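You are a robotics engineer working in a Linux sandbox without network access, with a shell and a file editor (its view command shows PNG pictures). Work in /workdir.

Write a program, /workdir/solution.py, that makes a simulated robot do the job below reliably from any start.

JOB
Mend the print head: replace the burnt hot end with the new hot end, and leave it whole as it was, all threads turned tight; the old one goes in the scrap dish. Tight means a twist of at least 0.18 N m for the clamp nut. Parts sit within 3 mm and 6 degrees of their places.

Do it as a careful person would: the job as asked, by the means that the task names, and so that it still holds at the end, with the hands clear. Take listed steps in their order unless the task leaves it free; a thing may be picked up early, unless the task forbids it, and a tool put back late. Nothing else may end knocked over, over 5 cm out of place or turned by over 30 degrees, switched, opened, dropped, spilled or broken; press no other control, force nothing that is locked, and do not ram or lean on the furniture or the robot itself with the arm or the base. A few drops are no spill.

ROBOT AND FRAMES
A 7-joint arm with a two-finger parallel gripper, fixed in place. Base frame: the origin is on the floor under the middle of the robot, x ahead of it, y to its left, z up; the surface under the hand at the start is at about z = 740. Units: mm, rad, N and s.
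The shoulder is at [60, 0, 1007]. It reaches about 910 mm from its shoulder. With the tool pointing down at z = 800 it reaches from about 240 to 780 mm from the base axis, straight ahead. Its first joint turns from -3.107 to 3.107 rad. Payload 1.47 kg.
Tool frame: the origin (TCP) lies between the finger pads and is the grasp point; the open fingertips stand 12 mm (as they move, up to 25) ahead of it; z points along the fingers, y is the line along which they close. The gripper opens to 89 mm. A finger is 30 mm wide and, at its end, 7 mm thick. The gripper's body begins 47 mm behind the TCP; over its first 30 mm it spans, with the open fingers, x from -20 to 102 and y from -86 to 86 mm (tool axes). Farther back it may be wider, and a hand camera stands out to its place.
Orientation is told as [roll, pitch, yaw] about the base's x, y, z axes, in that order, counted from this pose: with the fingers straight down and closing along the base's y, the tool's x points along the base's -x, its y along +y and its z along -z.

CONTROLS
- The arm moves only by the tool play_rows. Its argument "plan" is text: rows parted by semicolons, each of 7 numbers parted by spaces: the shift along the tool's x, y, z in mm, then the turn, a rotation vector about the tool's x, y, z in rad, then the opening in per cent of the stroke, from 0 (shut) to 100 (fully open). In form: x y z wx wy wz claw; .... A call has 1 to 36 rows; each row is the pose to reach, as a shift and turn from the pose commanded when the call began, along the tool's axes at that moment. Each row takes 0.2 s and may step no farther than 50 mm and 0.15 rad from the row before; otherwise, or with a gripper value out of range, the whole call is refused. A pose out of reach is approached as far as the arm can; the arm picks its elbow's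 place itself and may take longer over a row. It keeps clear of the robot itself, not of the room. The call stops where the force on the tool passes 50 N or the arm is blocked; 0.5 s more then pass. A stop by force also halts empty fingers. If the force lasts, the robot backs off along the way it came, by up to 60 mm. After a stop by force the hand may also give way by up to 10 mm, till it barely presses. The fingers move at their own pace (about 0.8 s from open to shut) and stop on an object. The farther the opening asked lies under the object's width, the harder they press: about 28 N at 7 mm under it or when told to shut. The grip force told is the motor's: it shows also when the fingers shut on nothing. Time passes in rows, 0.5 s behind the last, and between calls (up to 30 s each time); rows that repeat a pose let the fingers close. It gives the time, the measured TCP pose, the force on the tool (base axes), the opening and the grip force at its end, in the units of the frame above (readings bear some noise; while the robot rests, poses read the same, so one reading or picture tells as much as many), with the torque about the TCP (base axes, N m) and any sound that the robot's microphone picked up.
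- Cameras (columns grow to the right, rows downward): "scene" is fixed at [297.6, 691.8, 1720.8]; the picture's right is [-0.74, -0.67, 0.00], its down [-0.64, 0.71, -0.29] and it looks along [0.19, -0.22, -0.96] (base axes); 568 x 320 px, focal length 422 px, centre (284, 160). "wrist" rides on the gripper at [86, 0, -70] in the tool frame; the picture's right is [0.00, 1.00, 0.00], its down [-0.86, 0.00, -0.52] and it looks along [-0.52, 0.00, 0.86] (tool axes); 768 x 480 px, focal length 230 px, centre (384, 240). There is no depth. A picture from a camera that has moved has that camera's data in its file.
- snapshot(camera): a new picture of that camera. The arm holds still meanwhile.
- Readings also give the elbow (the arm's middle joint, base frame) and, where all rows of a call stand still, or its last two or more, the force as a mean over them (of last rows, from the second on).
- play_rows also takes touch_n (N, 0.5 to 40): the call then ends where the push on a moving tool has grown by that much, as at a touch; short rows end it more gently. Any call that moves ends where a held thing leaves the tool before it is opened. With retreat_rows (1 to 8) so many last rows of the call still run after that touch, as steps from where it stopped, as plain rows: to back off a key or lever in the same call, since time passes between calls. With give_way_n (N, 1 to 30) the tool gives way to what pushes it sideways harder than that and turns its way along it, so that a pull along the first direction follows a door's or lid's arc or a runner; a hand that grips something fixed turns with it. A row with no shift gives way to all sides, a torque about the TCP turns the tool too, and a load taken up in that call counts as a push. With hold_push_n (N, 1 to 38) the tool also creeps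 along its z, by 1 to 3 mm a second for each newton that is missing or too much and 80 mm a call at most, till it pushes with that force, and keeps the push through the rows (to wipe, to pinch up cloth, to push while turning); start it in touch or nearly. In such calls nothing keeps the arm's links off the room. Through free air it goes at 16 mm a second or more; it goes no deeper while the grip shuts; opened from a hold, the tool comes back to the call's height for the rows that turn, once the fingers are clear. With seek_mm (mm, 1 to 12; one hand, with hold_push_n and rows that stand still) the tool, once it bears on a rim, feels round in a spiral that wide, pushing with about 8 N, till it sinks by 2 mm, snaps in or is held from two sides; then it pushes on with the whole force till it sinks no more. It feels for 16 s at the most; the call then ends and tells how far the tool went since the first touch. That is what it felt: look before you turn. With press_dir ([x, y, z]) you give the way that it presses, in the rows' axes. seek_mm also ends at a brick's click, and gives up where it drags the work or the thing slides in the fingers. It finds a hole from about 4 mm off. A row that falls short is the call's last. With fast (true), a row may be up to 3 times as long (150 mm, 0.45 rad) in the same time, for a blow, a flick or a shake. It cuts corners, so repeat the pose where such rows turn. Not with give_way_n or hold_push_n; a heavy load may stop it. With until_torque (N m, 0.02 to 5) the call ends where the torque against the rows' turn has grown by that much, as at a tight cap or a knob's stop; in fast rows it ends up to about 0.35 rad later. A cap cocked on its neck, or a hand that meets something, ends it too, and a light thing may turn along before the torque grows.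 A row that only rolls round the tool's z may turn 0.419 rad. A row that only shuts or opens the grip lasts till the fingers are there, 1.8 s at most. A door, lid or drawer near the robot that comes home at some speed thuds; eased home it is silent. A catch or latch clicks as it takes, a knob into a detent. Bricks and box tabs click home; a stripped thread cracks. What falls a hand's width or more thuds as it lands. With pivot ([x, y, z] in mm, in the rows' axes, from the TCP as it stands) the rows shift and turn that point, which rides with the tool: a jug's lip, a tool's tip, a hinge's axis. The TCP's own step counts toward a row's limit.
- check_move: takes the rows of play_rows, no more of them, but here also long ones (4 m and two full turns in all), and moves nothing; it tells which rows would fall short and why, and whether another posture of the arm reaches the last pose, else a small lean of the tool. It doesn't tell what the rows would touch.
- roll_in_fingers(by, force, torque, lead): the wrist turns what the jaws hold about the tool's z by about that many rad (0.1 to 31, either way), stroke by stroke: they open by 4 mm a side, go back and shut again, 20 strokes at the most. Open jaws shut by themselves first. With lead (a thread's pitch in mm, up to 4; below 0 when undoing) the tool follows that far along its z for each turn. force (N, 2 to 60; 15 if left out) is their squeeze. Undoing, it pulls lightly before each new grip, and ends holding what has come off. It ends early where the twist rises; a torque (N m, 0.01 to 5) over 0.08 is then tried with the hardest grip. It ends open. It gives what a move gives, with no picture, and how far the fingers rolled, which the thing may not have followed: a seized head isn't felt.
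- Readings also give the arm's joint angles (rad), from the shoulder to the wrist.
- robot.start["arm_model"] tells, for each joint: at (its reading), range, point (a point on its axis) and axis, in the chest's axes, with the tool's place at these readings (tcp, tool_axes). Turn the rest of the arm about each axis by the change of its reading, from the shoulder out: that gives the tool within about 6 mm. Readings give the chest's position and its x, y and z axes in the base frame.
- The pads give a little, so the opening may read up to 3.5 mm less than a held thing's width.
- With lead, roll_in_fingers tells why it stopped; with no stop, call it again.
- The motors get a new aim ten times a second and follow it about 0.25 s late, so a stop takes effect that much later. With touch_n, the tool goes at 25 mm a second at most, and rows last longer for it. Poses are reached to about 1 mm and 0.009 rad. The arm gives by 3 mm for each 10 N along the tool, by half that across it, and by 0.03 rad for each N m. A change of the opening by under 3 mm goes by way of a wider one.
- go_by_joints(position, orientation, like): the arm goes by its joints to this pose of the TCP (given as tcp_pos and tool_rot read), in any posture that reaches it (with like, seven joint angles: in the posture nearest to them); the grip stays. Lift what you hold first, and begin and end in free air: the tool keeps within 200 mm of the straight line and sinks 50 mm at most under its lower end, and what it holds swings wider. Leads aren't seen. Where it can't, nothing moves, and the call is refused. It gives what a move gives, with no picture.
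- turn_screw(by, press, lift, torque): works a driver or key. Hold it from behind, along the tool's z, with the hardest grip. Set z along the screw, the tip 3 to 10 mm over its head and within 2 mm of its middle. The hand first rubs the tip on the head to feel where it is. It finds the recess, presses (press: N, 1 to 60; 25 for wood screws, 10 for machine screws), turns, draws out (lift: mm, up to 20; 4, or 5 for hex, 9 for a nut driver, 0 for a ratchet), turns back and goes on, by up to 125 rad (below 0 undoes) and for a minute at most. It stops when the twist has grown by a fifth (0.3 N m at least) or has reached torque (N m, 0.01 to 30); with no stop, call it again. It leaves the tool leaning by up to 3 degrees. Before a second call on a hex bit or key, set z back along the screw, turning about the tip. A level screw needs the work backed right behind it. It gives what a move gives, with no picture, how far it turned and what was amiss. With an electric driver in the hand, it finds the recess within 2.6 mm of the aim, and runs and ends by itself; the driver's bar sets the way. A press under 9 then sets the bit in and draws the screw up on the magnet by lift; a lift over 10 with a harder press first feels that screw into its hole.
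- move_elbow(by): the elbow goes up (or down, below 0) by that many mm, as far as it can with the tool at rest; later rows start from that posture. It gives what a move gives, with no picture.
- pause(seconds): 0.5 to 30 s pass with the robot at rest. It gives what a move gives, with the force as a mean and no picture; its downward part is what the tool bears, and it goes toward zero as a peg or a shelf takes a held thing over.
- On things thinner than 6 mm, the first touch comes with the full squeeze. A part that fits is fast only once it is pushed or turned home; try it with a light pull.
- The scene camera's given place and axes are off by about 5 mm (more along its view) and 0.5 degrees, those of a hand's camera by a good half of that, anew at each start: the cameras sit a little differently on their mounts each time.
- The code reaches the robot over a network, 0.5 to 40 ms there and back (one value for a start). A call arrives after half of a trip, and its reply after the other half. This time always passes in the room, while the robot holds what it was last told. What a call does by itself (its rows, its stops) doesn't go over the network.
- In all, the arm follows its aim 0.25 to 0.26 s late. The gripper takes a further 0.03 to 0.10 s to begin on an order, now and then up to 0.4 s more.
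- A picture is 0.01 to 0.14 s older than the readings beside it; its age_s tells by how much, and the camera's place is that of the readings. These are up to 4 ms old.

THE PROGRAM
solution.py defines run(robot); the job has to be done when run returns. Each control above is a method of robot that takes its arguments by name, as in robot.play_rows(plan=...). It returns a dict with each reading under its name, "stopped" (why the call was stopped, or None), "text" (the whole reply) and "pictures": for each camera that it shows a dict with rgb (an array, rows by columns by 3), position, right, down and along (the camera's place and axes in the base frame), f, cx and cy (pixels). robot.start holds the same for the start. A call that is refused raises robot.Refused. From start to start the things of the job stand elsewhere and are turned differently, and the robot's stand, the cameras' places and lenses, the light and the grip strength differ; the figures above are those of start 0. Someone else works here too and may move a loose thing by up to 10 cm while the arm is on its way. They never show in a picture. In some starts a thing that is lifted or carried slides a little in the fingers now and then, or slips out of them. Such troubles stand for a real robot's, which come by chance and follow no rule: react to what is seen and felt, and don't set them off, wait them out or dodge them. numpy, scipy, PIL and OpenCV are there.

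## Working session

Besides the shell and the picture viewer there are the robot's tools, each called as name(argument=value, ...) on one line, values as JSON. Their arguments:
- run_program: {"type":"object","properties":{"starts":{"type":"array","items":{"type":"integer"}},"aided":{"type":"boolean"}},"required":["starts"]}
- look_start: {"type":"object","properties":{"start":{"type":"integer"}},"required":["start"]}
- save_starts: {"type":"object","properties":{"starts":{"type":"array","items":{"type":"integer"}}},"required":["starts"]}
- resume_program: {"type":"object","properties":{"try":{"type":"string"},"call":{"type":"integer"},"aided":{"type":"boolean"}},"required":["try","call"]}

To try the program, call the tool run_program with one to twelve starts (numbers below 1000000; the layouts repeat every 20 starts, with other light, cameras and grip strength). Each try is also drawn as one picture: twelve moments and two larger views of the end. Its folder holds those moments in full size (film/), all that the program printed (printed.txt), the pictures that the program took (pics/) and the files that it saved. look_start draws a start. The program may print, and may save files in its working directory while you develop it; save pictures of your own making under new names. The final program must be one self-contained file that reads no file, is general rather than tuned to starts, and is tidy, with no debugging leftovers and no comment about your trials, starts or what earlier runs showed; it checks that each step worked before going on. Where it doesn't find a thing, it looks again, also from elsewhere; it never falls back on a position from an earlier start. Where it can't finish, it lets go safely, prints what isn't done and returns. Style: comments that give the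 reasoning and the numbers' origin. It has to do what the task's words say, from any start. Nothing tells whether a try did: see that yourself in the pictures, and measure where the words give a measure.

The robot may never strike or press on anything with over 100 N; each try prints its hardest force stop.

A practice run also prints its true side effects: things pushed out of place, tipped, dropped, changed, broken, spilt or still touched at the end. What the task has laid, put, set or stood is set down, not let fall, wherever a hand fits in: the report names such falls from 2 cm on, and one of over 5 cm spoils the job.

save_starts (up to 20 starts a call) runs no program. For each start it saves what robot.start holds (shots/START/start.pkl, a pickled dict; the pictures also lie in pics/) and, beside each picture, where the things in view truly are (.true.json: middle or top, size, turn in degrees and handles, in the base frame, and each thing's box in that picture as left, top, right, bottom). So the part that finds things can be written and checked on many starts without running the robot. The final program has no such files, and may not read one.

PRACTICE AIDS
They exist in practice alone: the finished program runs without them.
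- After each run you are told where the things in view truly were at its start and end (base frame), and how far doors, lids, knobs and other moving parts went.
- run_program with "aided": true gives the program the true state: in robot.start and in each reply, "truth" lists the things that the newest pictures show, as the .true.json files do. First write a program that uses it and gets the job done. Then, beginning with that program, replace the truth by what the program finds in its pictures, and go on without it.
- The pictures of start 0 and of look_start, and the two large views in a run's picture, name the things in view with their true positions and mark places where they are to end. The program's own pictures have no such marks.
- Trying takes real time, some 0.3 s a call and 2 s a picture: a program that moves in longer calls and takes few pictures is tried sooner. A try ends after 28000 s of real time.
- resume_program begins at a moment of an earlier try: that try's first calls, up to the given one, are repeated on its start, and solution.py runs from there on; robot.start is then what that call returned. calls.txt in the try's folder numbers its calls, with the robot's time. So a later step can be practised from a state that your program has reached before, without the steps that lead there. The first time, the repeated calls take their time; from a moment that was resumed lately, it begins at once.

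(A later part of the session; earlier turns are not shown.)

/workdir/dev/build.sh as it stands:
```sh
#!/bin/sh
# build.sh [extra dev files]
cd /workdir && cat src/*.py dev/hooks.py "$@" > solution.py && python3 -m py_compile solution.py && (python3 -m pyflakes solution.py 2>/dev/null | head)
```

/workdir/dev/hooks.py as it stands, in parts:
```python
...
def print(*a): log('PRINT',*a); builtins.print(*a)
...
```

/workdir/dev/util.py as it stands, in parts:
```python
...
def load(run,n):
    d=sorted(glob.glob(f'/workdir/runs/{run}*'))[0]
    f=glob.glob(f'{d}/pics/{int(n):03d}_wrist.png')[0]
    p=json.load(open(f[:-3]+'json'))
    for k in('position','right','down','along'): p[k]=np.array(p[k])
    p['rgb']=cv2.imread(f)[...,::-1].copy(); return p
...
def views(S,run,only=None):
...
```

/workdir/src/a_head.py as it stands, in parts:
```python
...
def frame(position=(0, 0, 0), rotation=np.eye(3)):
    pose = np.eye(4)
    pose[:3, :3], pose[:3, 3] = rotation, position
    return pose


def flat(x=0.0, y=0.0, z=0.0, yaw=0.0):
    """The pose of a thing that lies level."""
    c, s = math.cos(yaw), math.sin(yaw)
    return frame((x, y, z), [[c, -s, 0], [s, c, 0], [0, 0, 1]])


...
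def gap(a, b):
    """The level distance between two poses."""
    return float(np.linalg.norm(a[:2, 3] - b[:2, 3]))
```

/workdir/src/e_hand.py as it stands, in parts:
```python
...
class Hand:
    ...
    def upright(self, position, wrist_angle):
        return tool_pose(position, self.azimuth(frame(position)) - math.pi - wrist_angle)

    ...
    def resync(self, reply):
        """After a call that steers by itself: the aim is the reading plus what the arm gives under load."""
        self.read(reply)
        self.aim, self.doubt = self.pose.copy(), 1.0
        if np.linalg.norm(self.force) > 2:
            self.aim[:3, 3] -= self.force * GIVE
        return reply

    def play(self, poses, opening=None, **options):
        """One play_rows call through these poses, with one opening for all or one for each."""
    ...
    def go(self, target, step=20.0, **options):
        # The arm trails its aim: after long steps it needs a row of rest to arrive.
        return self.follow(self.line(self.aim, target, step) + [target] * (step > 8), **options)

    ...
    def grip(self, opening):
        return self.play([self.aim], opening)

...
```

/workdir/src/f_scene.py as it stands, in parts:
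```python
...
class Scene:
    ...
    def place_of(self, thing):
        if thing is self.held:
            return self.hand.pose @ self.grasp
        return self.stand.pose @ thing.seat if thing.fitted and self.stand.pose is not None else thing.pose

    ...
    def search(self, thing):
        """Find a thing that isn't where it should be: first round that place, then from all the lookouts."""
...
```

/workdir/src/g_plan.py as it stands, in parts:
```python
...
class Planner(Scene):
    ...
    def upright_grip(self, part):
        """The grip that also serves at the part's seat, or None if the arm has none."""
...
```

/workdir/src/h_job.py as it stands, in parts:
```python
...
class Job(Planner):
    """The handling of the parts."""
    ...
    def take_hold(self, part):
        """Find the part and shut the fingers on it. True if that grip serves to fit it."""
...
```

```bash
cd /workdir && for f in $(grep -l LADDER runs/*/log.txt); do echo "=== $f"; grep -E "orig|twist |LADDER|roll_in" $f | sed -e 's/np.float64//g' | cut -c1-290; done | head -120
```

```text
=== runs/017_start13/log.txt
[72|104] orig [('print hea', -99.0, [619.0, 239.0, 765.0]), ('clamp nut', -99.0, [626.0, 283.0, 787.0])]
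[76|112]    twist 0 0.038 [0.03 0.03 0.04 0.05] -1.108 [('print hea', -99.0, [619.0, 239.0, 765.0]), ('clamp nut', -99.0, [626.0, 283.0, 787.0])]
[79|117]    twist 1 -0.035 [-0.06 -0.07  0.   -0.01] -1.089 
[82|123]    twist 2 -0.038 [-0.07 -0.02 -0.06  0.  ] -1.066 [('print hea', -99.0, [619.0, 239.0, 765.0]), ('clamp nut', -97.0, [626.0, 283.0, 787.0])]
[85|127]    twist 3 -0.048 [-0.05 -0.05 -0.05 -0.04] -1.051 
[88|134]    twist 4 -0.038 [-0.04 -0.03 -0.07 -0.01] -1.03 [('print hea', -99.0, [619.0, 239.0, 765.0]), ('clamp nut', -95.0, [626.0, 283.0, 787.0])]
[90|139]    twist 5 -0.025 [-0.06 -0.03 -0.01  0.  ] -1.009 
[93|144]    twist 6 -0.053 [-0.08 -0.04 -0.08 -0.01] -0.988 [('print hea', -99.0, [619.0, 239.0, 765.0]), ('clamp nut', -92.0, [626.0, 283.0, 787.0])]
[96|149]    twist 7 -0.03 [-0.06 -0.03 -0.05  0.02] -0.967 
[99|155]    twist 8 -0.035 [-0.03 -0.04 -0.03 -0.04] -0.944 [('print hea', -99.0, [619.0, 239.0, 765.0]), ('clamp nut', -90.0, [626.0, 283.0, 787.0])]
[102|162]    twist 9 -0.038 [-0.09  0.   -0.06  0.  ] -0.927 
[105|167]    twist 10 -0.032 [-0.06 -0.02 -0.01 -0.04] -0.908 [('print hea', -99.0, [619.0, 239.0, 765.0]), ('clamp nut', -88.0, [626.0, 283.0, 787.0])]
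[108|173]    twist 11 -0.025 [-0.04 -0.02 -0.02 -0.02] -0.89 
[111|179]    twist 12 -0.042 [-0.06 -0.06 -0.03 -0.02] -0.866 [('print hea', -99.0, [619.0, 239.0, 765.0]), ('clamp nut', -86.0, [626.0, 283.0, 787.0])]
[114|183]    twist 13 -0.035 [-0.04 -0.07  0.   -0.03] -0.848 
[120|218]    #117 roll_in_fingers {'by': 31, 'force': 15, 'lead': 1, 'torque': 0.1} [625.9, 282.6, 813.9] F [-0.04, 0.03, 0.16] T 0.02 o 38.4 q7 0.312 fingers rolled: 1.518 | strokes: 3 | stopped: the twist at the wrist rose to the torque asked for
[138|219] LADDER 0.1 [('print hea', -99.0, [619.0, 239.0, 765.0]), ('clamp nut', -135.0, [626.0, 283.0, 787.0])]
[140|238]    #120 roll_in_fingers {'by': 31, 'force': 15, 'lead': 1, 'torque': 0.14} [626.0, 282.6, 813.5] F [0.08, -0.02, 0.07] T -0.03 o 39.3 q7 -0.478 fingers rolled: 0.035 | strokes: 2 | stopped: the twist at the wrist rose to the torque asked for
[151|239] LADDER 0.14 [('print hea', -99.0, [619.0, 239.0, 765.0]), ('clamp nut', -142.0, [626.0, 283.0, 787.0])]
[152|257]    #123 roll_in_fingers {'by': 31, 'force': 15, 'lead': 1, 'torque': 0.18} [626.2, 282.8, 813.5] F [-0.02, -0.02, -0.05] T 0.05 o 38.4 q7 -0.382 fingers rolled: 0.035 | strokes: 2 | stopped: the twist at the wrist rose to the torque asked for
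[164|258] LADDER 0.18 [('print hea', -99.0, [619.0, 239.0, 765.0]), ('clamp nut', -150.0, [626.0, 283.0, 787.0])]
[165|274]    #126 roll_in_fingers {'by': 31, 'force': 15, 'lead': 1, 'torque': 0.22} [625.9, 282.8, 813.9] F [-0.12, 0.1, 0.09] T 0.0 o 39.2 q7 -0.344 fingers rolled: 0.035 | strokes: 2 | stopped: the twist at the wrist rose to the torque asked for
[177|276] LADDER 0.22 [('print hea', -99.0, [619.0, 239.0, 765.0]), ('clamp nut', -152.0, [626.0, 283.0, 787.0])]
[178|292]    #129 roll_in_fingers {'by': 31, 'force': 15, 'lead': 1, 'torque': 0.28} [626.4, 283.0, 813.7] F [0.09, -0.13, 0.03] T 0.02 o 39.2 q7 -0.269 fingers rolled: 0.017 | strokes: 2 | stopped: the twist at the wrist rose to the torque asked for
[190|294] LADDER 0.28 [('print hea', -99.0, [619.0, 239.0, 765.0]), ('clamp nut', -156.0, [626.0, 283.0, 787.0])]
[191|357]    #132 roll_in_fingers {'by': 31, 'force': 15, 'lead': 1, 'torque': 0.34} [626.6, 282.3, 814.2] F [-0.16, 0.0, 0.04] T -0.02 o 38.3 q7 0.953 fingers rolled: 7.365 | strokes: 6 | stopped: the twist at the wrist rose to the torque asked for
[241|359] LADDER 0.34 [('print hea', -99.0, [619.0, 239.0, 765.0]), ('clamp nut', -164.0, [626.0, 283.0, 787.0])]
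[244|403]    #135 roll_in_fingers {'by': 31, 'force': 15, 'lead': 1, 'torque': 0.4} [626.2, 282.7, 814.0] F [-0.06, 0.03, 0.1] T -0.01 o 38.3 q7 2.468 fingers rolled: 6.213 | strokes: 4 | stopped: the twist at the wrist rose to the torque asked for
[274|405] LADDER 0.4 [('print hea', -99.0, [619.0, 239.0, 765.0]), ('clamp nut', -167.0, [626.0, 283.0, 787.0])]
[280|446]    #139 roll_in_fingers {'by': 31, 'force': 15, 'lead': 1, 'torque': 0.5} [626.1, 282.7, 813.4] F [0.21, -0.01, -0.01] T -0.01 o 38.6 q7 0.773 fingers rolled: 3.997 | strokes: 4 | stopped: it turns too hard, or the strokes slip, at about 0.38 N m
[308|448] LADDER 0.5 [('print hea', -99.0, [619.0, 239.0, 765.0]), ('clamp nut', -168.0, [626.0, 283.0, 787.0])]
[311|488]    #142 roll_in_fingers {'by': 31, 'force': 15, 'lead': 1, 'torque': 0.65} [625.1, 283.3, 813.9] F [-0.3, -0.2, -0.02] T 0.02 o 38.6 q7 0.785 fingers rolled: 3.997 | strokes: 4 | stopped: it turns too hard, or the strokes slip, at about 0.46 N m
[338|490] LADDER 0.65 [('print hea', -99.0, [619.0, 239.0, 765.0]), ('clamp nut', -169.0, [626.0, 283.0, 787.0])]
[341|586]    #145 roll_in_fingers {'by': 31, 'force': 15, 'lead': 1, 'torque': 0.9} [626.0, 283.9, 814.2] F [0.16, -0.01, -0.07] T -0.05 o 38.5 q7 2.0 fingers rolled: 8.901 | strokes: 11
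[410|588] LADDER 0.9 [('print hea', -99.0, [619.0, 239.0, 765.0]), ('clamp nut', -170.0, [626.0, 283.0, 787.0])]
=== runs/017_start3/log.txt
[75|103] orig [('print hea', -98.0, [636.0, 58.0, 765.0]), ('clamp nut', -98.0, [642.0, 101.0, 787.0])]
[80|115]    twist 0 -0.03 [-0.04 -0.04 -0.03 -0.01] -1.4 [('print hea', -98.0, [636.0, 58.0, 765.0]), ('clamp nut', -98.0, [642.0, 101.0, 787.0])]
[82|121]    twist 1 -0.02 [-0.07  0.01  0.01 -0.03] -1.381 
[85|129]    twist 2 -0.045 [-0.07 -0.01 -0.03 -0.07] -1.359 [('print hea', -98.0, [636.0, 58.0, 765.0]), ('clamp nut', -95.0, [642.0, 101.0, 787.0])]
[88|135]    twist 3 -0.025 [-0.05 -0.02  0.   -0.03] -1.339 
[91|142]    twist 4 -0.057 [-0.11 -0.06 -0.06  0.  ] -1.318 [('print hea', -98.0, [636.0, 58.0, 765.0]), ('clamp nut', -93.0, [642.0, 101.0, 787.0])]
[94|149]    twist 5 -0.04 [-0.05 -0.03 -0.03 -0.05] -1.302 
[97|157]    twist 6 0.002 [-0.05  0.02  0.02  0.02] -1.277 [('print hea', -98.0, [636.0, 58.0, 765.0]), ('clamp nut', -91.0, [642.0, 101.0, 787.0])]
[100|164]    twist 7 -0.035 [-0.03 -0.05 -0.01 -0.05] -1.262 
[102|172]    twist 8 -0.032 [-0.04 -0.02 -0.02 -0.05] -1.238 [('print hea', -98.0, [636.0, 58.0, 765.0]), ('clamp nut', -88.0, [642.0, 101.0, 787.0])]
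[105|178]    twist 9 -0.025 [-0.08  0.01 -0.01 -0.02] -1.22 
[108|186]    twist 10 -0.045 [-0.09 -0.03 -0.03 -0.03] -1.199 [('print hea', -98.0, [636.0, 58.0, 765.0]), ('clamp nut', -86.0, [642.0, 101.0, 787.0])]
[111|192]    twist 11 -0.05 [-0.09 -0.05 -0.04 -0.02] -1.178 
[114|200]    twist 12 -0.04 [-0.06 -0.03  0.   -0.07] -1.159 [('print hea', -98.0, [636.0, 58.0, 765.0]), ('clamp nut', -84.0, [642.0, 101.0, 787.0])]
[117|206]    twist 13 -0.038 [-0.09 -0.02 -0.02 -0.02] -1.138 
[124|242]    #117 roll_in_fingers {'by': 31, 'force': 15, 'lead': 1, 'torque': 0.1} [642.1, 101.1, 812.9] F [0.32, 0.13, -0.24] T -0.01 o 39.1 q7 0.644 fingers rolled: 1.536 | strokes: 3 | stopped: the twist at the wrist rose to the torque asked for
[140|244] LADDER 0.1 [('print hea', -98.0, [636.0, 58.0, 765.0]), ('clamp nut', -134.0, [642.0, 101.0, 787.0])]
[143|262]    #120 roll_in_fingers {'by': 31, 'force': 15, 'lead': 1, 'torque': 0.14} [641.7, 101.7, 813.9] F [-0.12, 0.07, 0.13] T -0.02 o 38.5 q7 -0.291 fingers rolled: 0.035 | strokes: 2 | stopped: the twist at the wrist rose to the torque asked for
[155|264] LADDER 0.14 [('print hea', -98.0, [636.0, 58.0, 765.0]), ('clamp nut', -136.0, [642.0, 101.0, 787.0])]
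[156|282]    #123 roll_in_fingers {'by': 31, 'force': 15, 'lead': 1, 'torque': 0.18} [641.8, 101.7, 814.0] F [0.03, 0.01, -0.06] T 0.03 o 39.1 q7 -0.173 fingers rolled: 0.035 | strokes: 2 | stopped: the twist at the wrist rose to the torque asked for
[168|283] LADDER 0.18 [('print hea', -98.0, [636.0, 58.0, 765.0]), ('clamp nut', -143.0, [642.0, 101.0, 787.0])]
[169|300]    #126 roll_in_fingers {'by': 31, 'force': 15, 'lead': 1, 'torque': 0.22} [642.4, 101.7, 813.2] F [-0.01, 0.02, 0.05] T 0.0 o 39.1 q7 -0.159 fingers rolled: 0.209 | strokes: 2 | stopped: the twist at the wrist rose to the torque asked for
[182|302] LADDER 0.22 [('print hea', -98.0, [636.0, 58.0, 765.0]), ('clamp nut', -144.0, [642.0, 102.0, 787.0])]
[183|320]    #129 roll_in_fingers {'by': 31, 'force': 15, 'lead': 1, 'torque': 0.28} [640.7, 101.5, 813.4] F [-0.07, 0.18, -0.17] T 0.02 o 39.1 q7 0.044 fingers rolled: 0.367 | strokes: 2 | stopped: the twist at the wrist rose to the torque asked for
[196|321] LADDER 0.28 [('print hea', -98.0, [636.0, 58.0, 765.0]), ('clamp nut', -155.0, [642.0, 102.0, 787.0])]
[197|408]    #132 roll_in_fingers {'by': 31, 'force': 15, 'lead': 1, 'torque': 0.34} [641.0, 102.1, 813.8] F [0.12, -0.3, -0.04] T -0.01 o 38.4 q7 1.101 fingers rolled: 7.871 | strokes: 8
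[258|410] LADDER 0.34 [('print hea', -98.0, [636.0, 58.0, 765.0]), ('clamp nut', -164.0, [642.0, 102.0, 787.0])]
[261|504]    #135 roll_in_fingers {'by': 31, 'force': 15, 'lead': 1, 'torque': 0.4} [641.2, 101.6, 813.9] F [0.09, -0.09, 0.33] T -0.01 o 38.4 q7 0.672 fingers rolled: 13.753 | strokes: 8 | stopped: the twist at the wrist rose to the torque asked for
[330|506] LADDER 0.4 [('print hea', -97.0, [635.0, 58.0, 765.0]), ('clamp nut', -161.0, [641.0, 101.0, 787.0])]
[332|593]    #138 roll_in_fingers {'by': 31, 'force': 15, 'lead': 1, 'torque': 0.5} [641.4, 101.3, 814.5] F [-0.06, 0.08, 0.07] T 0.0 o 38.7 q7 0.922 fingers rolled: 10.455 | strokes: 8 | stopped: the twist at the wrist rose to the torque asked for
[396|595] LADDER 0.5 [('print hea', -97.0, [635.0, 58.0, 765.0]), ('clamp nut', -165.0, [641.0, 101.0, 787.0])]
[399|641]    #141 roll_in_fingers {'by': 31, 'force': 15, 'lead': 1, 'torque': 0.65} [640.8, 101.1, 813.1] F [0.1, 0.14, 0.21] T -0.01 o 38.7 q7 1.913 fingers rolled: 5.253 | strokes: 4 | stopped: it turns too hard, or the strokes slip, at about 0.49 N m
[429|642] LADDER 0.65 [('print hea', -97.0, [635.0, 58.0, 765.0]), ('clamp nut', -167.0, [641.0, 101.0, 787.0])]
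[433|749]    #144 roll_in_fingers {'by': 31, 'force': 15, 'lead': 1, 'torque': 0.9} [640.9, 101.5, 815.4] F [0.05, 0.06, -0.13] T -0.04 o 39.5 q7 1.148 fingers rolled: 11.153 | strokes: 10
[503|751] LADDER 0.9 [('print hea', -97.0, [635.0, 58.0, 765.0]), ('clamp nut', -170.0, [641.0, 102.0, 787.0])]
=== runs/017_start5/log.txt
[73|102] orig [('print hea', -86.0, [719.0, 237.0, 765.0]), ('clamp nut', -86.0, [716.0, 281.0, 787.0])]
[77|112]    twist 0 -0.038 [-0.02 -0.05 -0.06 -0.02] -1.164 [('print hea', -86.0, [719.0, 237.0, 765.0]), ('clamp nut', -86.0, [716.0, 281.0, 787.0])]
[80|119]    twist 1 -0.038 [-0.04 -0.06 -0.01 -0.04] -1.143 
[83|126]    twist 2 -0.062 [-0.05 -0.08 -0.04 -0.08] -1.125 [('print hea', -86.0, [719.0, 237.0, 765.0]), ('clamp nut', -83.0, [716.0, 281.0, 787.0])]
[86|133]    twist 3 -0.05 [-0.08 -0.04 -0.05 -0.03] -1.105 
[89|140]    twist 4 -0.048 [-0.02 -0.07 -0.05 -0.05] -1.086 [('print hea', -86.0, [719.0, 237.0, 765.0]), ('clamp nut', -81.0, [716.0, 281.0, 787.0])]
[92|147]    twist 5 -0.035 [-0.05 -0.07 -0.02  0.  ] -1.064 
[95|155]    twist 6 -0.04 [-0.07 -0.01 -0.06 -0.02] -1.047 [('print hea', -86.0, [719.0, 237.0, 765.0]), ('clamp nut', -78.0, [716.0, 281.0, 787.0])]
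[98|161]    twist 7 -0.042 [-0.06 -0.04 -0.03 -0.04] -1.025 
[100|170]    twist 8 -0.04 [-0.06 -0.02 -0.08  0.  ] -1.003 [('print hea', -86.0, [719.0, 237.0, 765.0]), ('clamp nut', -76.0, [716.0, 281.0, 787.0])]
[103|176]    twist 9 -0.032 [-0.02 -0.02 -0.04 -0.05] -0.986 
[106|184]    twist 10 -0.03 [-0.06 -0.02  0.01 -0.05] -0.961 [('print hea', -86.0, [719.0, 237.0, 765.0]), ('clamp nut', -73.0, [716.0, 281.0, 787.0])]
[109|191]    twist 11 -0.035 [-0.06 -0.02 -0.02 -0.04] -0.946 
[112|199]    twist 12 -0.032 [-0.03 -0.04 -0.01 -0.05] -0.927 [('print hea', -86.0, [719.0, 237.0, 765.0]), ('clamp nut', -71.0, [716.0, 281.0, 787.0])]
[115|206]    twist 13 -0.028 [-0.01 -0.04 -0.04 -0.02] -0.906 
[122|244]    #117 roll_in_fingers {'by': 31, 'force': 15, 'lead': 1, 'torque': 0.1} [716.7, 281.0, 813.1] F [-0.11, 0.17, -0.04] T -0.03 o 38.7 q7 1.141 fingers rolled: 1.117 | strokes: 3 | stopped: the twist at the wrist rose to the torque asked for
[139|245] LADDER 0.1 [('print hea', -86.0, [719.0, 237.0, 765.0]), ('clamp nut', -124.0, [716.0, 281.0, 787.0])]
[143|262]    #120 roll_in_fingers {'by': 31, 'force': 15, 'lead': 1, 'torque': 0.14} [716.1, 281.0, 813.7] F [0.01, 0.18, -0.02] T 0.01 o 39.3 q7 -0.471 fingers rolled: 0.017 | strokes: 2 | stopped: the twist at the wrist rose to the torque asked for
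[154|264] LADDER 0.14 [('print hea', -86.0, [719.0, 237.0, 765.0]), ('clamp nut', -122.0, [716.0, 281.0, 787.0])]
[155|281]    #123 roll_in_fingers {'by': 31, 'force': 15, 'lead': 1, 'torque': 0.18} [716.4, 281.5, 814.1] F [-0.08, 0.13, 0.03] T 0.03 o 38.3 q7 -0.3 fingers rolled: 0.035 | strokes: 2 | stopped: the twist at the wrist rose to the torque asked for
[167|283] LADDER 0.18 [('print hea', -86.0, [719.0, 237.0, 765.0]), ('clamp nut', -130.0, [716.0, 281.0, 787.0])]
[168|300]    #126 roll_in_fingers {'by': 31, 'force': 15, 'lead': 1, 'torque': 0.22} [716.1, 281.5, 814.2] F [-0.02, -0.02, 0.12] T 0.01 o 39.0 q7 -0.22 fingers rolled: 0.262 | strokes: 2 | stopped: the twist at the wrist rose to the torque asked for
[181|301] LADDER 0.22 [('print hea', -86.0, [719.0, 237.0, 765.0]), ('clamp nut', -134.0, [716.0, 281.0, 787.0])]
[182|319]    #129 roll_in_fingers {'by': 31, 'force': 15, 'lead': 1, 'torque': 0.28} [716.3, 281.7, 814.4] F [0.1, 0.01, 0.1] T -0.01 o 39.0 q7 -0.958 fingers rolled: 0.541 | strokes: 2 | stopped: the twist at the wrist rose to the torque asked for
[196|321] LADDER 0.28 [('print hea', -86.0, [719.0, 237.0, 765.0]), ('clamp nut', -147.0, [716.0, 281.0, 787.0])]
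[198|338]    #132 roll_in_fingers {'by': 31, 'force': 15, 'lead': 1, 'torque': 0.34} [716.7, 281.9, 814.0] F [0.02, -0.21, 0.06] T -0.01 o 38.1 q7 -0.396 fingers rolled: 0.035 | strokes: 2 | stopped: the twist at the wrist rose to the torque asked for
[209|340] LADDER 0.34 [('print hea', -86.0, [719.0, 237.0, 765.0]), ('clamp nut', -148.0, [716.0, 281.0, 787.0])]
[211|388]    #135 roll_in_fingers {'by': 31, 'force': 15, 'lead': 1, 'torque': 0.4} [715.7, 281.1, 813.9] F [-0.16, 0.01, 0.07] T 0.02 o 39.0 q7 -0.094 fingers rolled: 3.386 | strokes: 5 | stopped: the twist at the wrist rose to the torque asked for
[246|390] LADDER 0.4 [('print hea', -86.0, [719.0, 237.0, 765.0]), ('clamp nut', -151.0, [716.0, 281.0, 787.0])]
[247|495]    #138 roll_in_fingers {'by': 31, 'force': 15, 'lead': 1, 'torque': 0.5} [716.4, 281.2, 813.7] F [0.1, 0.07, -0.1] T -0.01 o 39.0 q7 0.911 fingers rolled: 13.683 | strokes: 9 | stopped: it turns too hard, or the strokes slip, at about 0.44 N m
[324|497] LADDER 0.5 [('print hea', -86.0, [719.0, 237.0, 765.0]), ('clamp nut', -156.0, [716.0, 281.0, 787.0])]
[327|568]    #141 roll_in_fingers {'by': 31, 'force': 15, 'lead': 1, 'torque': 0.65} [716.3, 281.5, 813.6] F [-0.08, 0.24, 0.02] T -0.01 o 39.0 q7 1.061 fingers rolled: 7.418 | strokes: 7 | stopped: it turns too hard, or the strokes slip, at about 0.45 N m
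[378|570] LADDER 0.65 [('print hea', -86.0, [719.0, 238.0, 765.0]), ('clamp nut', -157.0, [716.0, 281.0, 787.0])]
[381|611]    #144 roll_in_fingers {'by': 31, 'force': 15, 'lead': 1, 'torque': 0.9} [716.1, 281.2, 813.7] F [0.03, 0.25, 0.12] T 0.0 o 38.4 q7 0.873 fingers rolled: 3.805 | strokes: 4 | stopped: it turns too hard, or the strokes slip, at about 0.44 N m
[409|613] LADDER 0.9 [('print hea', -86.0, [719.0, 238.0, 765.0]), ('clamp nut', -157.0, [716.0, 281.0, 787.0])]
```

```bash
cd /workdir && cat > dev/ny.py <<'EOF'
import sys,glob,pickle,numpy as np
for d in sorted(glob.glob('runs/'+sys.argv[1])):
    try: V=pickle.load(open(d+'/views.pkl','rb'))
    except Exception: continue
    out={}
    for v in V:
        if v['ctx'] and v['ctx'][0]==('put_on','fan'):
            st=[t for t in v['truth'] if t['name']=='print head stand']
            for t in v['truth']:
                if st and t['name']=='clamp nut' and t['centre'][2]>780:
                    y=np.radians(st[0]['yaw']); side=np.dot(np.array(t['centre'][:2])-st[0]['centre'][:2],[np.cos(y),np.sin(y)])>0
                    out[bool(side)]=((t['yaw']-st[0]['yaw']+180)%360-180,t['centre'][2])
    if out: print(d,out)
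EOF
python3 dev/ny.py '0[12]*'; python3 dev/ny.py '03*'
```

```text
runs/030_start17 {True: (8.0, 787.0), False: (104.0, 787.0)}
runs/030_start5 {False: (10.0, 787.0), True: (-133.0, 787.0)}
runs/031_start10 {False: (-25.0, 787.0), True: (-52.0, 787.0)}
runs/031_start13 {False: (170.0, 787.0), True: (152.0, 787.0)}
runs/031_start16 {True: (13.0, 787.0), False: (-39.0, 787.0)}
runs/031_start19 {False: (22.0, 787.0), True: (-23.0, 787.0)}
runs/031_start5 {False: (-89.0, 787.0), True: (47.0, 787.0)}
runs/031_start6 {True: (12.0, 787.0), False: (146.0, 787.0)}Traceback (most recent call last):
  File "/workdir/dev/ny.py", line 7, in <module>
    if v['ctx'] and v['ctx'][0]==('put_on','fan'):
       ~^^^^^^^
KeyError: 'ctx'
```

```bash
cd /workdir && cat > dev/z3.py <<'EOF'
_so=Job.screw_on
def _probe(s,nut):
    _so(s,nut); h=s.hand; level=s.upright_grip(nut).pose[2,3]
    def tr():
        t=s.robot.snapshot(camera='wrist')['truth']
        a=[x['yaw'] for x in t if x['name']=='print head stand']; b=[x['yaw'] for x in t if x['name']=='clamp nut' and x['centre'][2]>770 and gap(frame(x['centre']),h.pose)<20]
        return b[0]-a[0] if a and b else np.nan
    def torque(p,n=4): return np.mean([h.play([p])['ft_torque'][2] for _ in range(n)])
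    def there(a): h.go(h.upright([*s.place_of(nut)[:2,3],level],a))
    def roll(**k):
        r=h.resync(s.robot.roll_in_fingers(**k)); h.asked=h.opening; return r['stopped']
    there(-0.5); final=tr(); rel=lambda:(tr()-final+180)%360-180
    roll(by=-1.3,force=60,lead=0,torque=1.0); h.grip(nut.width+8); there(-1.5); back=rel()
    h.grip(0); h.play([h.aim@flat(z=1.5)]*2); base=h.aim.copy(); T=[]
    for k in range(1,34):
        p=base@flat(yaw=0.05*k); t=torque(p,5); T.append(f'{rel():.0f}:{t:.2f}')
    h.grip(nut.width+8); L=[]
    for tq in (0.36,0.36,0.9):
        there(-0.5); why=roll(by=31,force=15,lead=1,torque=tq); L.append((tq,rel(),(why or '')[-22:]))
    builtins.print(nut.name,'final',final,'backed to',back,'ramp deg:Nm',' '.join(T),'then',L)
Job.screw_on=_probe
def _steps(s):
    yield 'find',s.survey
    yield 'cowl',s.take_off,s.cowl
    yield 'fan',s.take_off,s.fan
    yield 'nut',s.take_off,s.nuts[0]
    yield 'nut',s.put_on,s.nuts[0]
Job.steps=_steps
EOF
dev/build.sh dev/z3.py
```

```text
(no output)
```

run_program(starts=[1001,1008,1003], aided=true)

```text
start 1001: the program ran to its end; ended at 525 s after 311 calls; force stops 0; side effects: none; picture: runs/035_start1001/film.png
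truly, at the start (base frame, mm): print head stand middle [527.0, 13.0, 765.0], turned -126.0 degrees; new hot end middle [529.0, 304.0, 747.0], turned -122.0 degrees; clamp bar middle [527.0, 13.0, 780.0], turned -126.0 degrees; cooling fan middle [527.0, 13.0, 785.0], turned -126.0 degrees; fan cowl middle [527.0, 13.0, 779.0], turned -126.0 degrees; burnt hot end middle [519.0, 19.0, 765.0], turned -126.0 degrees; dish top [687.0, -32.0, 744.0], turned -87.0 degrees; scrap dish middle [687.0, -32.0, 754.0], turned -87.0 degrees
truly, at the end (base frame, mm): print head stand middle [526.0, 14.0, 765.0], turned -125.0 degrees; new hot end middle [529.0, 304.0, 747.0], turned -122.0 degrees; clamp bar middle [526.0, 14.0, 780.0], turned -126.0 degrees; cooling fan middle [479.0, -159.0, 745.0], turned -148.0 degrees; clamp nut middle [552.0, 50.0, 787.0], turned -120.0 degrees; clamp nut middle [501.0, -22.0, 787.0], turned -125.0 degrees; fan cowl middle [452.0, 213.0, 761.0], turned -99.0 degrees; burnt hot end middle [519.0, 19.0, 765.0], turned -126.0 degrees; dish top [687.0, -32.0, 744.0], turned -87.0 degrees; scrap dish middle [687.0, -32.0, 754.0], turned -87.0 degrees; print head leaflet middle [855.0, 56.0, 873.0], turned -89.0 degrees
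first nut final 12.0 backed to 55.0 ramp deg:Nm 52:0.05 49:0.05 46:0.07 43:0.05 41:0.06 38:0.06 35:0.06 32:0.08 29:0.07 26:0.08 24:0.07 21:0.10 18:0.10 15:0.11 14:0.10 13:0.10 13:0.09 13:0.06 13:0.04 13:0.08 11:0.10 9:0.14 8:0.12 5:0.14 3:0.15 2:0.18 1:0.13 1:0.17 1:0.16 1:0.12 1:0.06 1:0.05 1:0.04 then [(0.36, -6.0, 'o the torque asked for'), (0.36, -6.0, 'o the torque asked for'), (0.9, -7.0, 'lip, at about 0.42 N m')]
The new hot end is in, the head is whole and tight, and the burnt one is in the scrap dish.

start 1008: the program ran to its end; ended at 628 s after 315 calls; force stops 0; side effects: none; picture: runs/035_start1008/film.png
truly, at the start (base frame, mm): print head stand middle [701.0, 105.0, 765.0], turned -126.0 degrees; new hot end middle [527.0, 67.0, 747.0], turned 137.0 degrees; clamp bar middle [701.0, 105.0, 780.0], turned -126.0 degrees; cooling fan middle [701.0, 105.0, 785.0], turned -126.0 degrees; fan cowl middle [701.0, 105.0, 779.0], turned -126.0 degrees; burnt hot end middle [694.0, 111.0, 765.0], turned -126.0 degrees; dish top [732.0, -105.0, 744.0], turned -103.0 degrees; pillar middle [545.0, 460.0, 757.0], turned -90.0 degrees; short spacer middle [545.0, 410.0, 745.0], turned -90.0 degrees; pillar middle [595.0, 460.0, 757.0], turned -90.0 degrees; short spacer middle [595.0, 410.0, 745.0], turned -90.0 degrees; long spacer middle [645.0, 410.0, 751.0], turned -90.0 degrees; pillar middle [645.0, 460.0, 757.0], turned -90.0 degrees; pillar middle [695.0, 460.0, 757.0], turned -90.0 degrees; thumb nut middle [700.0, 410.0, 747.0], turned -90.0 degrees
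truly, at the end (base frame, mm): print head stand middle [701.0, 105.0, 765.0], turned -126.0 degrees; new hot end middle [527.0, 67.0, 747.0], turned 137.0 degrees; clamp bar middle [701.0, 105.0, 780.0], turned -127.0 degrees; cooling fan middle [565.0, -15.0, 745.0], turned -137.0 degrees; clamp nut middle [727.0, 140.0, 787.0], turned -129.0 degrees; clamp nut middle [675.0, 70.0, 787.0], turned -126.0 degrees; fan cowl middle [508.0, 193.0, 761.0], turned -113.0 degrees; burnt hot end middle [694.0, 111.0, 765.0], turned -127.0 degrees; dish top [732.0, -105.0, 744.0], turned -103.0 degrees; print head leaflet middle [920.0, 33.0, 873.0], turned -90.0 degrees; scrap dish middle [732.0, -105.0, 754.0], turned -103.0 degrees; thumb nut middle [700.0, 410.0, 747.0], turned -90.0 degrees; long spacer middle [645.0, 410.0, 751.0], turned -90.0 degrees; short spacer middle [595.0, 410.0, 745.0], turned -90.0 degrees; thumb nut middle [750.0, 455.0, 747.0], turned -90.0 degrees; pillar middle [695.0, 460.0, 757.0], turned -90.0 degrees
first nut final 5.0 backed to 2.0 ramp deg:Nm 1:0.17 1:0.15 1:0.14 1:0.12 1:0.10 1:0.06 1:0.01 1:0.09 0:0.19 0:0.24 0:0.18 -1:0.18 -1:0.16 -1:0.12 -1:0.10 -1:0.04 -1:0.03 -1:-0.02 -1:0.11 -1:0.14 -2:0.18 -2:0.19 -3:0.18 -3:0.13 -3:0.13 -3:0.09 -3:0.09 -3:0.05 -3:-0.02 -3:0.05 -3:0.19 -3:0.22 -4:0.15 then [(0.36, -4.0, 'o the torque asked for'), (0.36, -5.0, 'o the torque asked for'), (0.9, -8.0, '')]
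The new hot end is in, the head is whole and tight, and the burnt one is in the scrap dish.

start 1003: the program ran to its end; ended at 620 s after 311 calls; force stops 0; side effects: none; picture: runs/035_start1003/film.png
truly, at the start (base frame, mm): print head stand middle [636.0, 58.0, 765.0], turned -98.0 degrees; new hot end middle [464.0, -37.0, 747.0], turned -103.0 degrees; cooling fan middle [636.0, 58.0, 785.0], turned -98.0 degrees; fan cowl middle [636.0, 58.0, 779.0], turned -98.0 degrees; burnt hot end middle [626.0, 59.0, 765.0], turned -98.0 degrees; dish top [570.0, -187.0, 744.0], turned -102.0 degrees; scrap dish middle [570.0, -187.0, 754.0], turned -102.0 degrees; short spacer middle [495.0, 360.0, 745.0], turned -90.0 degrees; short spacer middle [545.0, 360.0, 745.0], turned -90.0 degrees; long spacer middle [595.0, 360.0, 751.0], turned -90.0 degrees
truly, at the end (base frame, mm): print head stand middle [635.0, 58.0, 765.0], turned -98.0 degrees; new hot end middle [464.0, -37.0, 747.0], turned -103.0 degrees; clamp bar middle [635.0, 58.0, 780.0], turned -98.0 degrees; cooling fan middle [456.0, 54.0, 745.0], turned -96.0 degrees; clamp nut middle [641.0, 102.0, 787.0], turned -104.0 degrees; clamp nut middle [630.0, 14.0, 787.0], turned -97.0 degrees; fan cowl middle [469.0, 185.0, 761.0], turned -79.0 degrees; burnt hot end middle [626.0, 59.0, 765.0], turned -98.0 degrees; dish top [570.0, -187.0, 744.0], turned -102.0 degrees; print head leaflet middle [873.0, -35.0, 873.0], turned -91.0 degrees; thumb nut middle [650.0, 360.0, 747.0], turned -90.0 degrees; long spacer middle [595.0, 360.0, 751.0], turned -90.0 degrees; short spacer middle [545.0, 360.0, 745.0], turned -90.0 degrees; scrap dish middle [570.0, -187.0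, 754.0], turned -102.0 degrees; short spacer middle [495.0, 360.0, 745.0], turned -90.0 degrees; pillar middle [645.0, 410.0, 757.0], turned -90.0 degrees
first nut final 4.0 backed to 70.0 ramp deg:Nm 67:0.05 64:0.04 61:0.06 59:0.06 56:0.05 53:0.07 51:0.05 48:0.06 45:0.06 42:0.06 39:0.05 37:0.06 34:0.07 31:0.08 28:0.06 26:0.08 23:0.08 20:0.07 18:0.07 17:0.07 17:0.06 17:0.02 17:0.05 16:0.07 14:0.10 12:0.13 9:0.14 7:0.10 5:0.16 3:0.20 1:0.17 0:0.17 0:0.17 then [(0.36, -6.0, ''), (0.36, -8.0, 'o the torque asked for'), (0.9, -10.0, '')]
The new hot end is in, the head is whole and tight, and the burnt one is in the scrap dish.
```

```bash
cd /workdir && cat > dev/z4.py <<'EOF'
_so=Job.screw_on
def _probe(s,nut):
    _so(s,nut); h=s.hand; level=s.upright_grip(nut).pose[2,3]; P=builtins.print
    def tr():
        t=s.robot.snapshot(camera='wrist')['truth']
        a=[x['yaw'] for x in t if x['name']=='print head stand']; b=[x['yaw'] for x in t if x['name']=='clamp nut' and x['centre'][2]>770 and gap(frame(x['centre']),h.pose)<20]
        return b[0]-a[0] if a and b else np.nan
    def there(a): h.go(h.upright([*s.place_of(nut)[:2,3],level],a))
    def roll(**k):
        r=h.resync(s.robot.roll_in_fingers(**k)); h.asked=h.opening; return r['stopped']
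    there(-0.5); final=tr(); rel=lambda:(tr()-final+180)%360-180
    def slow(tq,n=30,step=0.01):
        r=h.resync(s.robot.play_rows(plan=';'.join(f'0 0 0 0 0 {step*k:.3f} 0' for k in range(1,n+1)),until_torque=tq)); return r
    out=[]
    for tq in (0.18,0.22,0.26,0.3):
        there(-0.5); h.grip(0); h.play([h.aim]*2); q=h.wrist; r=slow(tq)
        out.append(f'{tq}: stop {bool(r["stopped"])} after {math.degrees(abs(h.wrist-q)):.1f}deg T {r["ft_torque"][2]} nut {rel()}'); h.grip(nut.width+8)
    P('at final',out)
    def back():
        for _ in range(4):
            if rel()>45: break
            there(0.5); roll(by=-0.6,force=60,lead=0,torque=1.0); h.grip(nut.width+8)
        there(-1.5); h.grip(0); h.play([h.aim@flat(z=1.0)]*2)
    back(); base=h.aim.copy(); R=[]; a=rel()
    for k in range(1,30):
        p=base@flat(yaw=0.05*k); t=[h.play([p])['ft_torque'][2] for _ in range(4)]; b=rel(); R.append((b,a-b,*t)); a=b
        if b<4: break
    R=np.array(R); P('first readings',' '.join(f'{r[0]:.0f}:{r[2]:.2f}' for r in R)); m=R[:,1]>=2
    P('decay',R[m,2:].mean(0).round(3))
    h.grip(nut.width+8); back(); out=[]
    for tq in (0.08,0.11,0.14,0.18,0.22,0.26,0.3):
        h.grip(nut.width+8); there(-0.5); h.grip(0); h.play([h.aim]*2); r=slow(tq,36,0.015); out.append(f'{tq}:{bool(r["stopped"])}@{rel():.0f}')
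    P('slow until_torque',out); h.grip(nut.width+8)
Job.screw_on=_probe
def _steps(s):
    yield 'find',s.survey
    yield 'cowl',s.take_off,s.cowl
    yield 'fan',s.take_off,s.fan
    yield 'nut',s.take_off,s.nuts[0]
    yield 'nut',s.put_on,s.nuts[0]
Job.steps=_steps
EOF
dev/build.sh dev/z4.py
```

```text
(no output)
```

run_program(starts=[1001,1008,1003], aided=true)

```text
start 1001: the program ran to its end; ended at 498 s after 320 calls; force stops 0; side effects: none; picture: runs/036_start1001/film.png
truly, at the start (base frame, mm): print head stand middle [527.0, 13.0, 765.0], turned -126.0 degrees; new hot end middle [529.0, 304.0, 747.0], turned -122.0 degrees; clamp bar middle [527.0, 13.0, 780.0], turned -126.0 degrees; cooling fan middle [527.0, 13.0, 785.0], turned -126.0 degrees; fan cowl middle [527.0, 13.0, 779.0], turned -126.0 degrees; burnt hot end middle [519.0, 19.0, 765.0], turned -126.0 degrees; dish top [687.0, -32.0, 744.0], turned -87.0 degrees; scrap dish middle [687.0, -32.0, 754.0], turned -87.0 degrees
truly, at the end (base frame, mm): print head stand middle [526.0, 13.0, 765.0], turned -126.0 degrees; new hot end middle [529.0, 304.0, 747.0], turned -122.0 degrees; clamp bar middle [526.0, 14.0, 780.0], turned -126.0 degrees; cooling fan middle [479.0, -160.0, 745.0], turned -148.0 degrees; clamp nut middle [552.0, 49.0, 787.0], turned -108.0 degrees; clamp nut middle [501.0, -22.0, 787.0], turned -125.0 degrees; fan cowl middle [451.0, 213.0, 761.0], turned -99.0 degrees; burnt hot end middle [519.0, 19.0, 765.0], turned -126.0 degrees; dish top [687.0, -32.0, 744.0], turned -87.0 degrees; scrap dish middle [687.0, -32.0, 754.0], turned -87.0 degrees; print head leaflet middle [855.0, 56.0, 873.0], turned -89.0 degrees
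at final ['0.18: stop True after 0.6deg T -0.07 nut 0.0', '0.22: stop True after 0.7deg T -0.11 nut 0.0', '0.26: stop False after 15.8deg T 0.22 nut -1.0', '0.3: stop False after 16.2deg T 0.19 nut -2.0']
first readings 50:0.12 47:0.11 44:0.11 41:0.09 38:0.11 35:0.12 33:0.09 30:0.18 27:0.11 24:0.09 22:0.16 19:0.17 16:0.21 13:0.17 11:0.22 9:0.22 8:0.08 8:0.17 8:0.16 8:0.12 8:0.12 8:0.08 7:0.21 6:0.20 5:0.34 2:0.25
decay [0.15 0.09 0.07 0.06]
slow until_torque ['0.08:True@54', '0.11:True@32', '0.14:True@22', '0.18:True@15', '0.22:True@13', '0.26:True@9', '0.3:True@8']
The new hot end is in, the head is whole and tight, and the burnt one is in the scrap dish.

start 1008: the program ran to its end; ended at 517 s after 332 calls; force stops 0; side effects: none; picture: runs/036_start1008/film.png
truly, at the start (base frame, mm): print head stand middle [701.0, 105.0, 765.0], turned -126.0 degrees; new hot end middle [527.0, 67.0, 747.0], turned 137.0 degrees; clamp bar middle [701.0, 105.0, 780.0], turned -126.0 degrees; cooling fan middle [701.0, 105.0, 785.0], turned -126.0 degrees; fan cowl middle [701.0, 105.0, 779.0], turned -126.0 degrees; burnt hot end middle [694.0, 111.0, 765.0], turned -126.0 degrees; dish top [732.0, -105.0, 744.0], turned -103.0 degrees; pillar middle [545.0, 460.0, 757.0], turned -90.0 degrees; short spacer middle [545.0, 410.0, 745.0], turned -90.0 degrees; pillar middle [595.0, 460.0, 757.0], turned -90.0 degrees; short spacer middle [595.0, 410.0, 745.0], turned -90.0 degrees; long spacer middle [645.0, 410.0, 751.0], turned -90.0 degrees; pillar middle [645.0, 460.0, 757.0], turned -90.0 degrees; pillar middle [695.0, 460.0, 757.0], turned -90.0 degrees; thumb nut middle [700.0, 410.0, 747.0], turned -90.0 degrees
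truly, at the end (base frame, mm): print head stand middle [702.0, 105.0, 765.0], turned -126.0 degrees; new hot end middle [527.0, 67.0, 747.0], turned 137.0 degrees; clamp bar middle [701.0, 105.0, 780.0], turned -127.0 degrees; cooling fan middle [565.0, -11.0, 745.0], turned -137.0 degrees; clamp nut middle [728.0, 140.0, 787.0], turned -107.0 degrees; clamp nut middle [675.0, 70.0, 787.0], turned -126.0 degrees; fan cowl middle [508.0, 192.0, 761.0], turned -113.0 degrees; burnt hot end middle [694.0, 111.0, 765.0], turned -127.0 degrees; dish top [732.0, -105.0, 744.0], turned -103.0 degrees; print head leaflet middle [920.0, 33.0, 873.0], turned -90.0 degrees; scrap dish middle [732.0, -105.0, 754.0], turned -103.0 degrees; thumb nut middle [700.0, 410.0, 747.0], turned -90.0 degrees; long spacer middle [645.0, 410.0, 751.0], turned -90.0 degrees; short spacer middle [595.0, 410.0, 745.0], turned -90.0 degrees; thumb nut middle [750.0, 455.0, 747.0], turned -90.0 degrees; pillar middle [695.0, 460.0, 757.0], turned -90.0 degrees
at final ['0.18: stop True after 0.2deg T -0.08 nut 0.0', '0.22: stop True after 0.4deg T -0.04 nut -1.0', '0.26: stop True after 0.5deg T -0.05 nut -1.0', '0.3: stop False after 15.6deg T 0.11 nut -2.0']
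first readings 55:0.10 53:0.09 50:0.13 47:0.11 44:0.06 41:0.12 39:0.09 35:0.06 33:0.09 30:0.11 27:0.15 25:0.15 22:0.13 19:0.20 16:0.16 13:0.18 11:0.20 10:0.19 10:0.20 10:0.15 10:0.11 10:0.12 10:0.11 9:0.18 8:0.25 6:0.22 4:0.31 2:0.30
decay [0.15 0.09 0.07 0.06]
slow until_torque ['0.08:True@59', '0.11:True@55', '0.14:False@24', '0.18:True@20', '0.22:True@14', '0.26:True@11', '0.3:True@8']
The new hot end is in, the head is whole and tight, and the burnt one is in the scrap dish.

start 1003: the program ran to its end; ended at 506 s after 335 calls; force stops 0; side effects: none; picture: runs/036_start1003/film.png
truly, at the start (base frame, mm): print head stand middle [636.0, 58.0, 765.0], turned -98.0 degrees; new hot end middle [464.0, -37.0, 747.0], turned -103.0 degrees; cooling fan middle [636.0, 58.0, 785.0], turned -98.0 degrees; fan cowl middle [636.0, 58.0, 779.0], turned -98.0 degrees; burnt hot end middle [626.0, 59.0, 765.0], turned -98.0 degrees; dish top [570.0, -187.0, 744.0], turned -102.0 degrees; scrap dish middle [570.0, -187.0, 754.0], turned -102.0 degrees; short spacer middle [495.0, 360.0, 745.0], turned -90.0 degrees; short spacer middle [545.0, 360.0, 745.0], turned -90.0 degrees; long spacer middle [595.0, 360.0, 751.0], turned -90.0 degrees
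truly, at the end (base frame, mm): print head stand middle [635.0, 58.0, 765.0], turned -98.0 degrees; new hot end middle [464.0, -37.0, 747.0], turned -103.0 degrees; clamp bar middle [635.0, 58.0, 780.0], turned -97.0 degrees; cooling fan middle [456.0, 57.0, 745.0], turned -95.0 degrees; clamp nut middle [641.0, 102.0, 787.0], turned -84.0 degrees; clamp nut middle [630.0, 14.0, 787.0], turned -97.0 degrees; fan cowl middle [467.0, 187.0, 761.0], turned -79.0 degrees; burnt hot end middle [626.0, 59.0, 765.0], turned -97.0 degrees; dish top [570.0, -187.0, 744.0], turned -102.0 degrees; print head leaflet middle [873.0, -35.0, 873.0], turned -91.0 degrees; thumb nut middle [650.0, 360.0, 747.0], turned -90.0 degrees; long spacer middle [595.0, 360.0, 751.0], turned -90.0 degrees; short spacer middle [545.0, 360.0, 745.0], turned -90.0 degrees; scrap dish middle [570.0, -187.0, 754.0], turned -102.0 degrees; short spacer middle [495.0, 360.0, 745.0], turned -90.0 degrees; pillar middle [645.0, 410.0, 757.0], turned -90.0 degrees
at final ['0.18: stop True after 0.1deg T -0.05 nut 0.0', '0.22: stop True after 0.2deg T 0.0 nut 0.0', '0.26: stop True after 0.2deg T 0.04 nut 0.0', '0.3: stop True after 0.1deg T 0.0 nut 0.0']
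first readings 61:0.14 59:0.09 56:0.09 53:0.07 50:0.07 47:0.10 44:0.14 41:0.11 38:0.04 36:0.11 33:0.10 30:0.11 27:0.13 26:0.12 23:0.18 20:0.16 17:0.21 16:0.12 16:0.13 16:0.16 15:0.14 15:0.12 15:0.07 15:0.15 14:0.20 12:0.26 9:0.22 7:0.27 5:0.38
decay [0.15 0.09 0.07 0.06]
slow until_torque ['0.08:True@65', '0.11:False@35', '0.14:True@28', '0.18:True@22', '0.22:True@17', '0.26:True@12', '0.3:True@9']
The new hot end is in, the head is whole and tight, and the burnt one is in the scrap dish.
```

```bash
cd /workdir && cat > dev/z5.py <<'EOF'
def _probe(s):
    nut=s.nuts[0]; h=s.hand; P=builtins.print
    s.take_hold(nut); level=h.aim[2,3]; h.grip(nut.width+8)
    def rel():
        t=s.robot.snapshot(camera='wrist')['truth']
        a=[x['yaw'] for x in t if x['name']=='print head stand']; b=[x['yaw'] for x in t if x['name']=='clamp nut' and x['centre'][2]>770 and gap(frame(x['centre']),h.pose)<20]
        return (b[0]-a[0]+180)%360-180 if a and b else np.nan
    def there(a): h.go(h.upright([*s.place_of(nut)[:2,3],level],a))
    def roll(**k):
        r=h.resync(s.robot.roll_in_fingers(**k)); h.asked=h.opening; w=r['stopped'] or ''
        m=re.search(r'about ([\d.]+) N m',w)
        return 'T' if 'asked' in w else 's'+m[1] if m else '-' if not w else w
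    for tq in (0.36,0.45,0.36,0.45,0.9):
        if tq<0.9:
            for _ in range(5):
                if rel()>0: break
                there(0.5); roll(by=-1.0,force=60,lead=0,torque=1.0); h.grip(nut.width+8)
        out=[]
        for k in range(3 if tq<0.9 else 2):
            there(-0.5); w=roll(by=31,force=15,lead=1,torque=tq); out.append(f'{w}@{rel():.0f}')
        P(tq,*out,h.heard)
def _steps(s):
    yield 'find',s.survey
    yield 'cowl',s.take_off,s.cowl
    yield 'fan',s.take_off,s.fan
    yield 'nut',lambda:_probe(s)
Job.steps=_steps
EOF
dev/build.sh dev/z5.py
```

```text
(no output)
```

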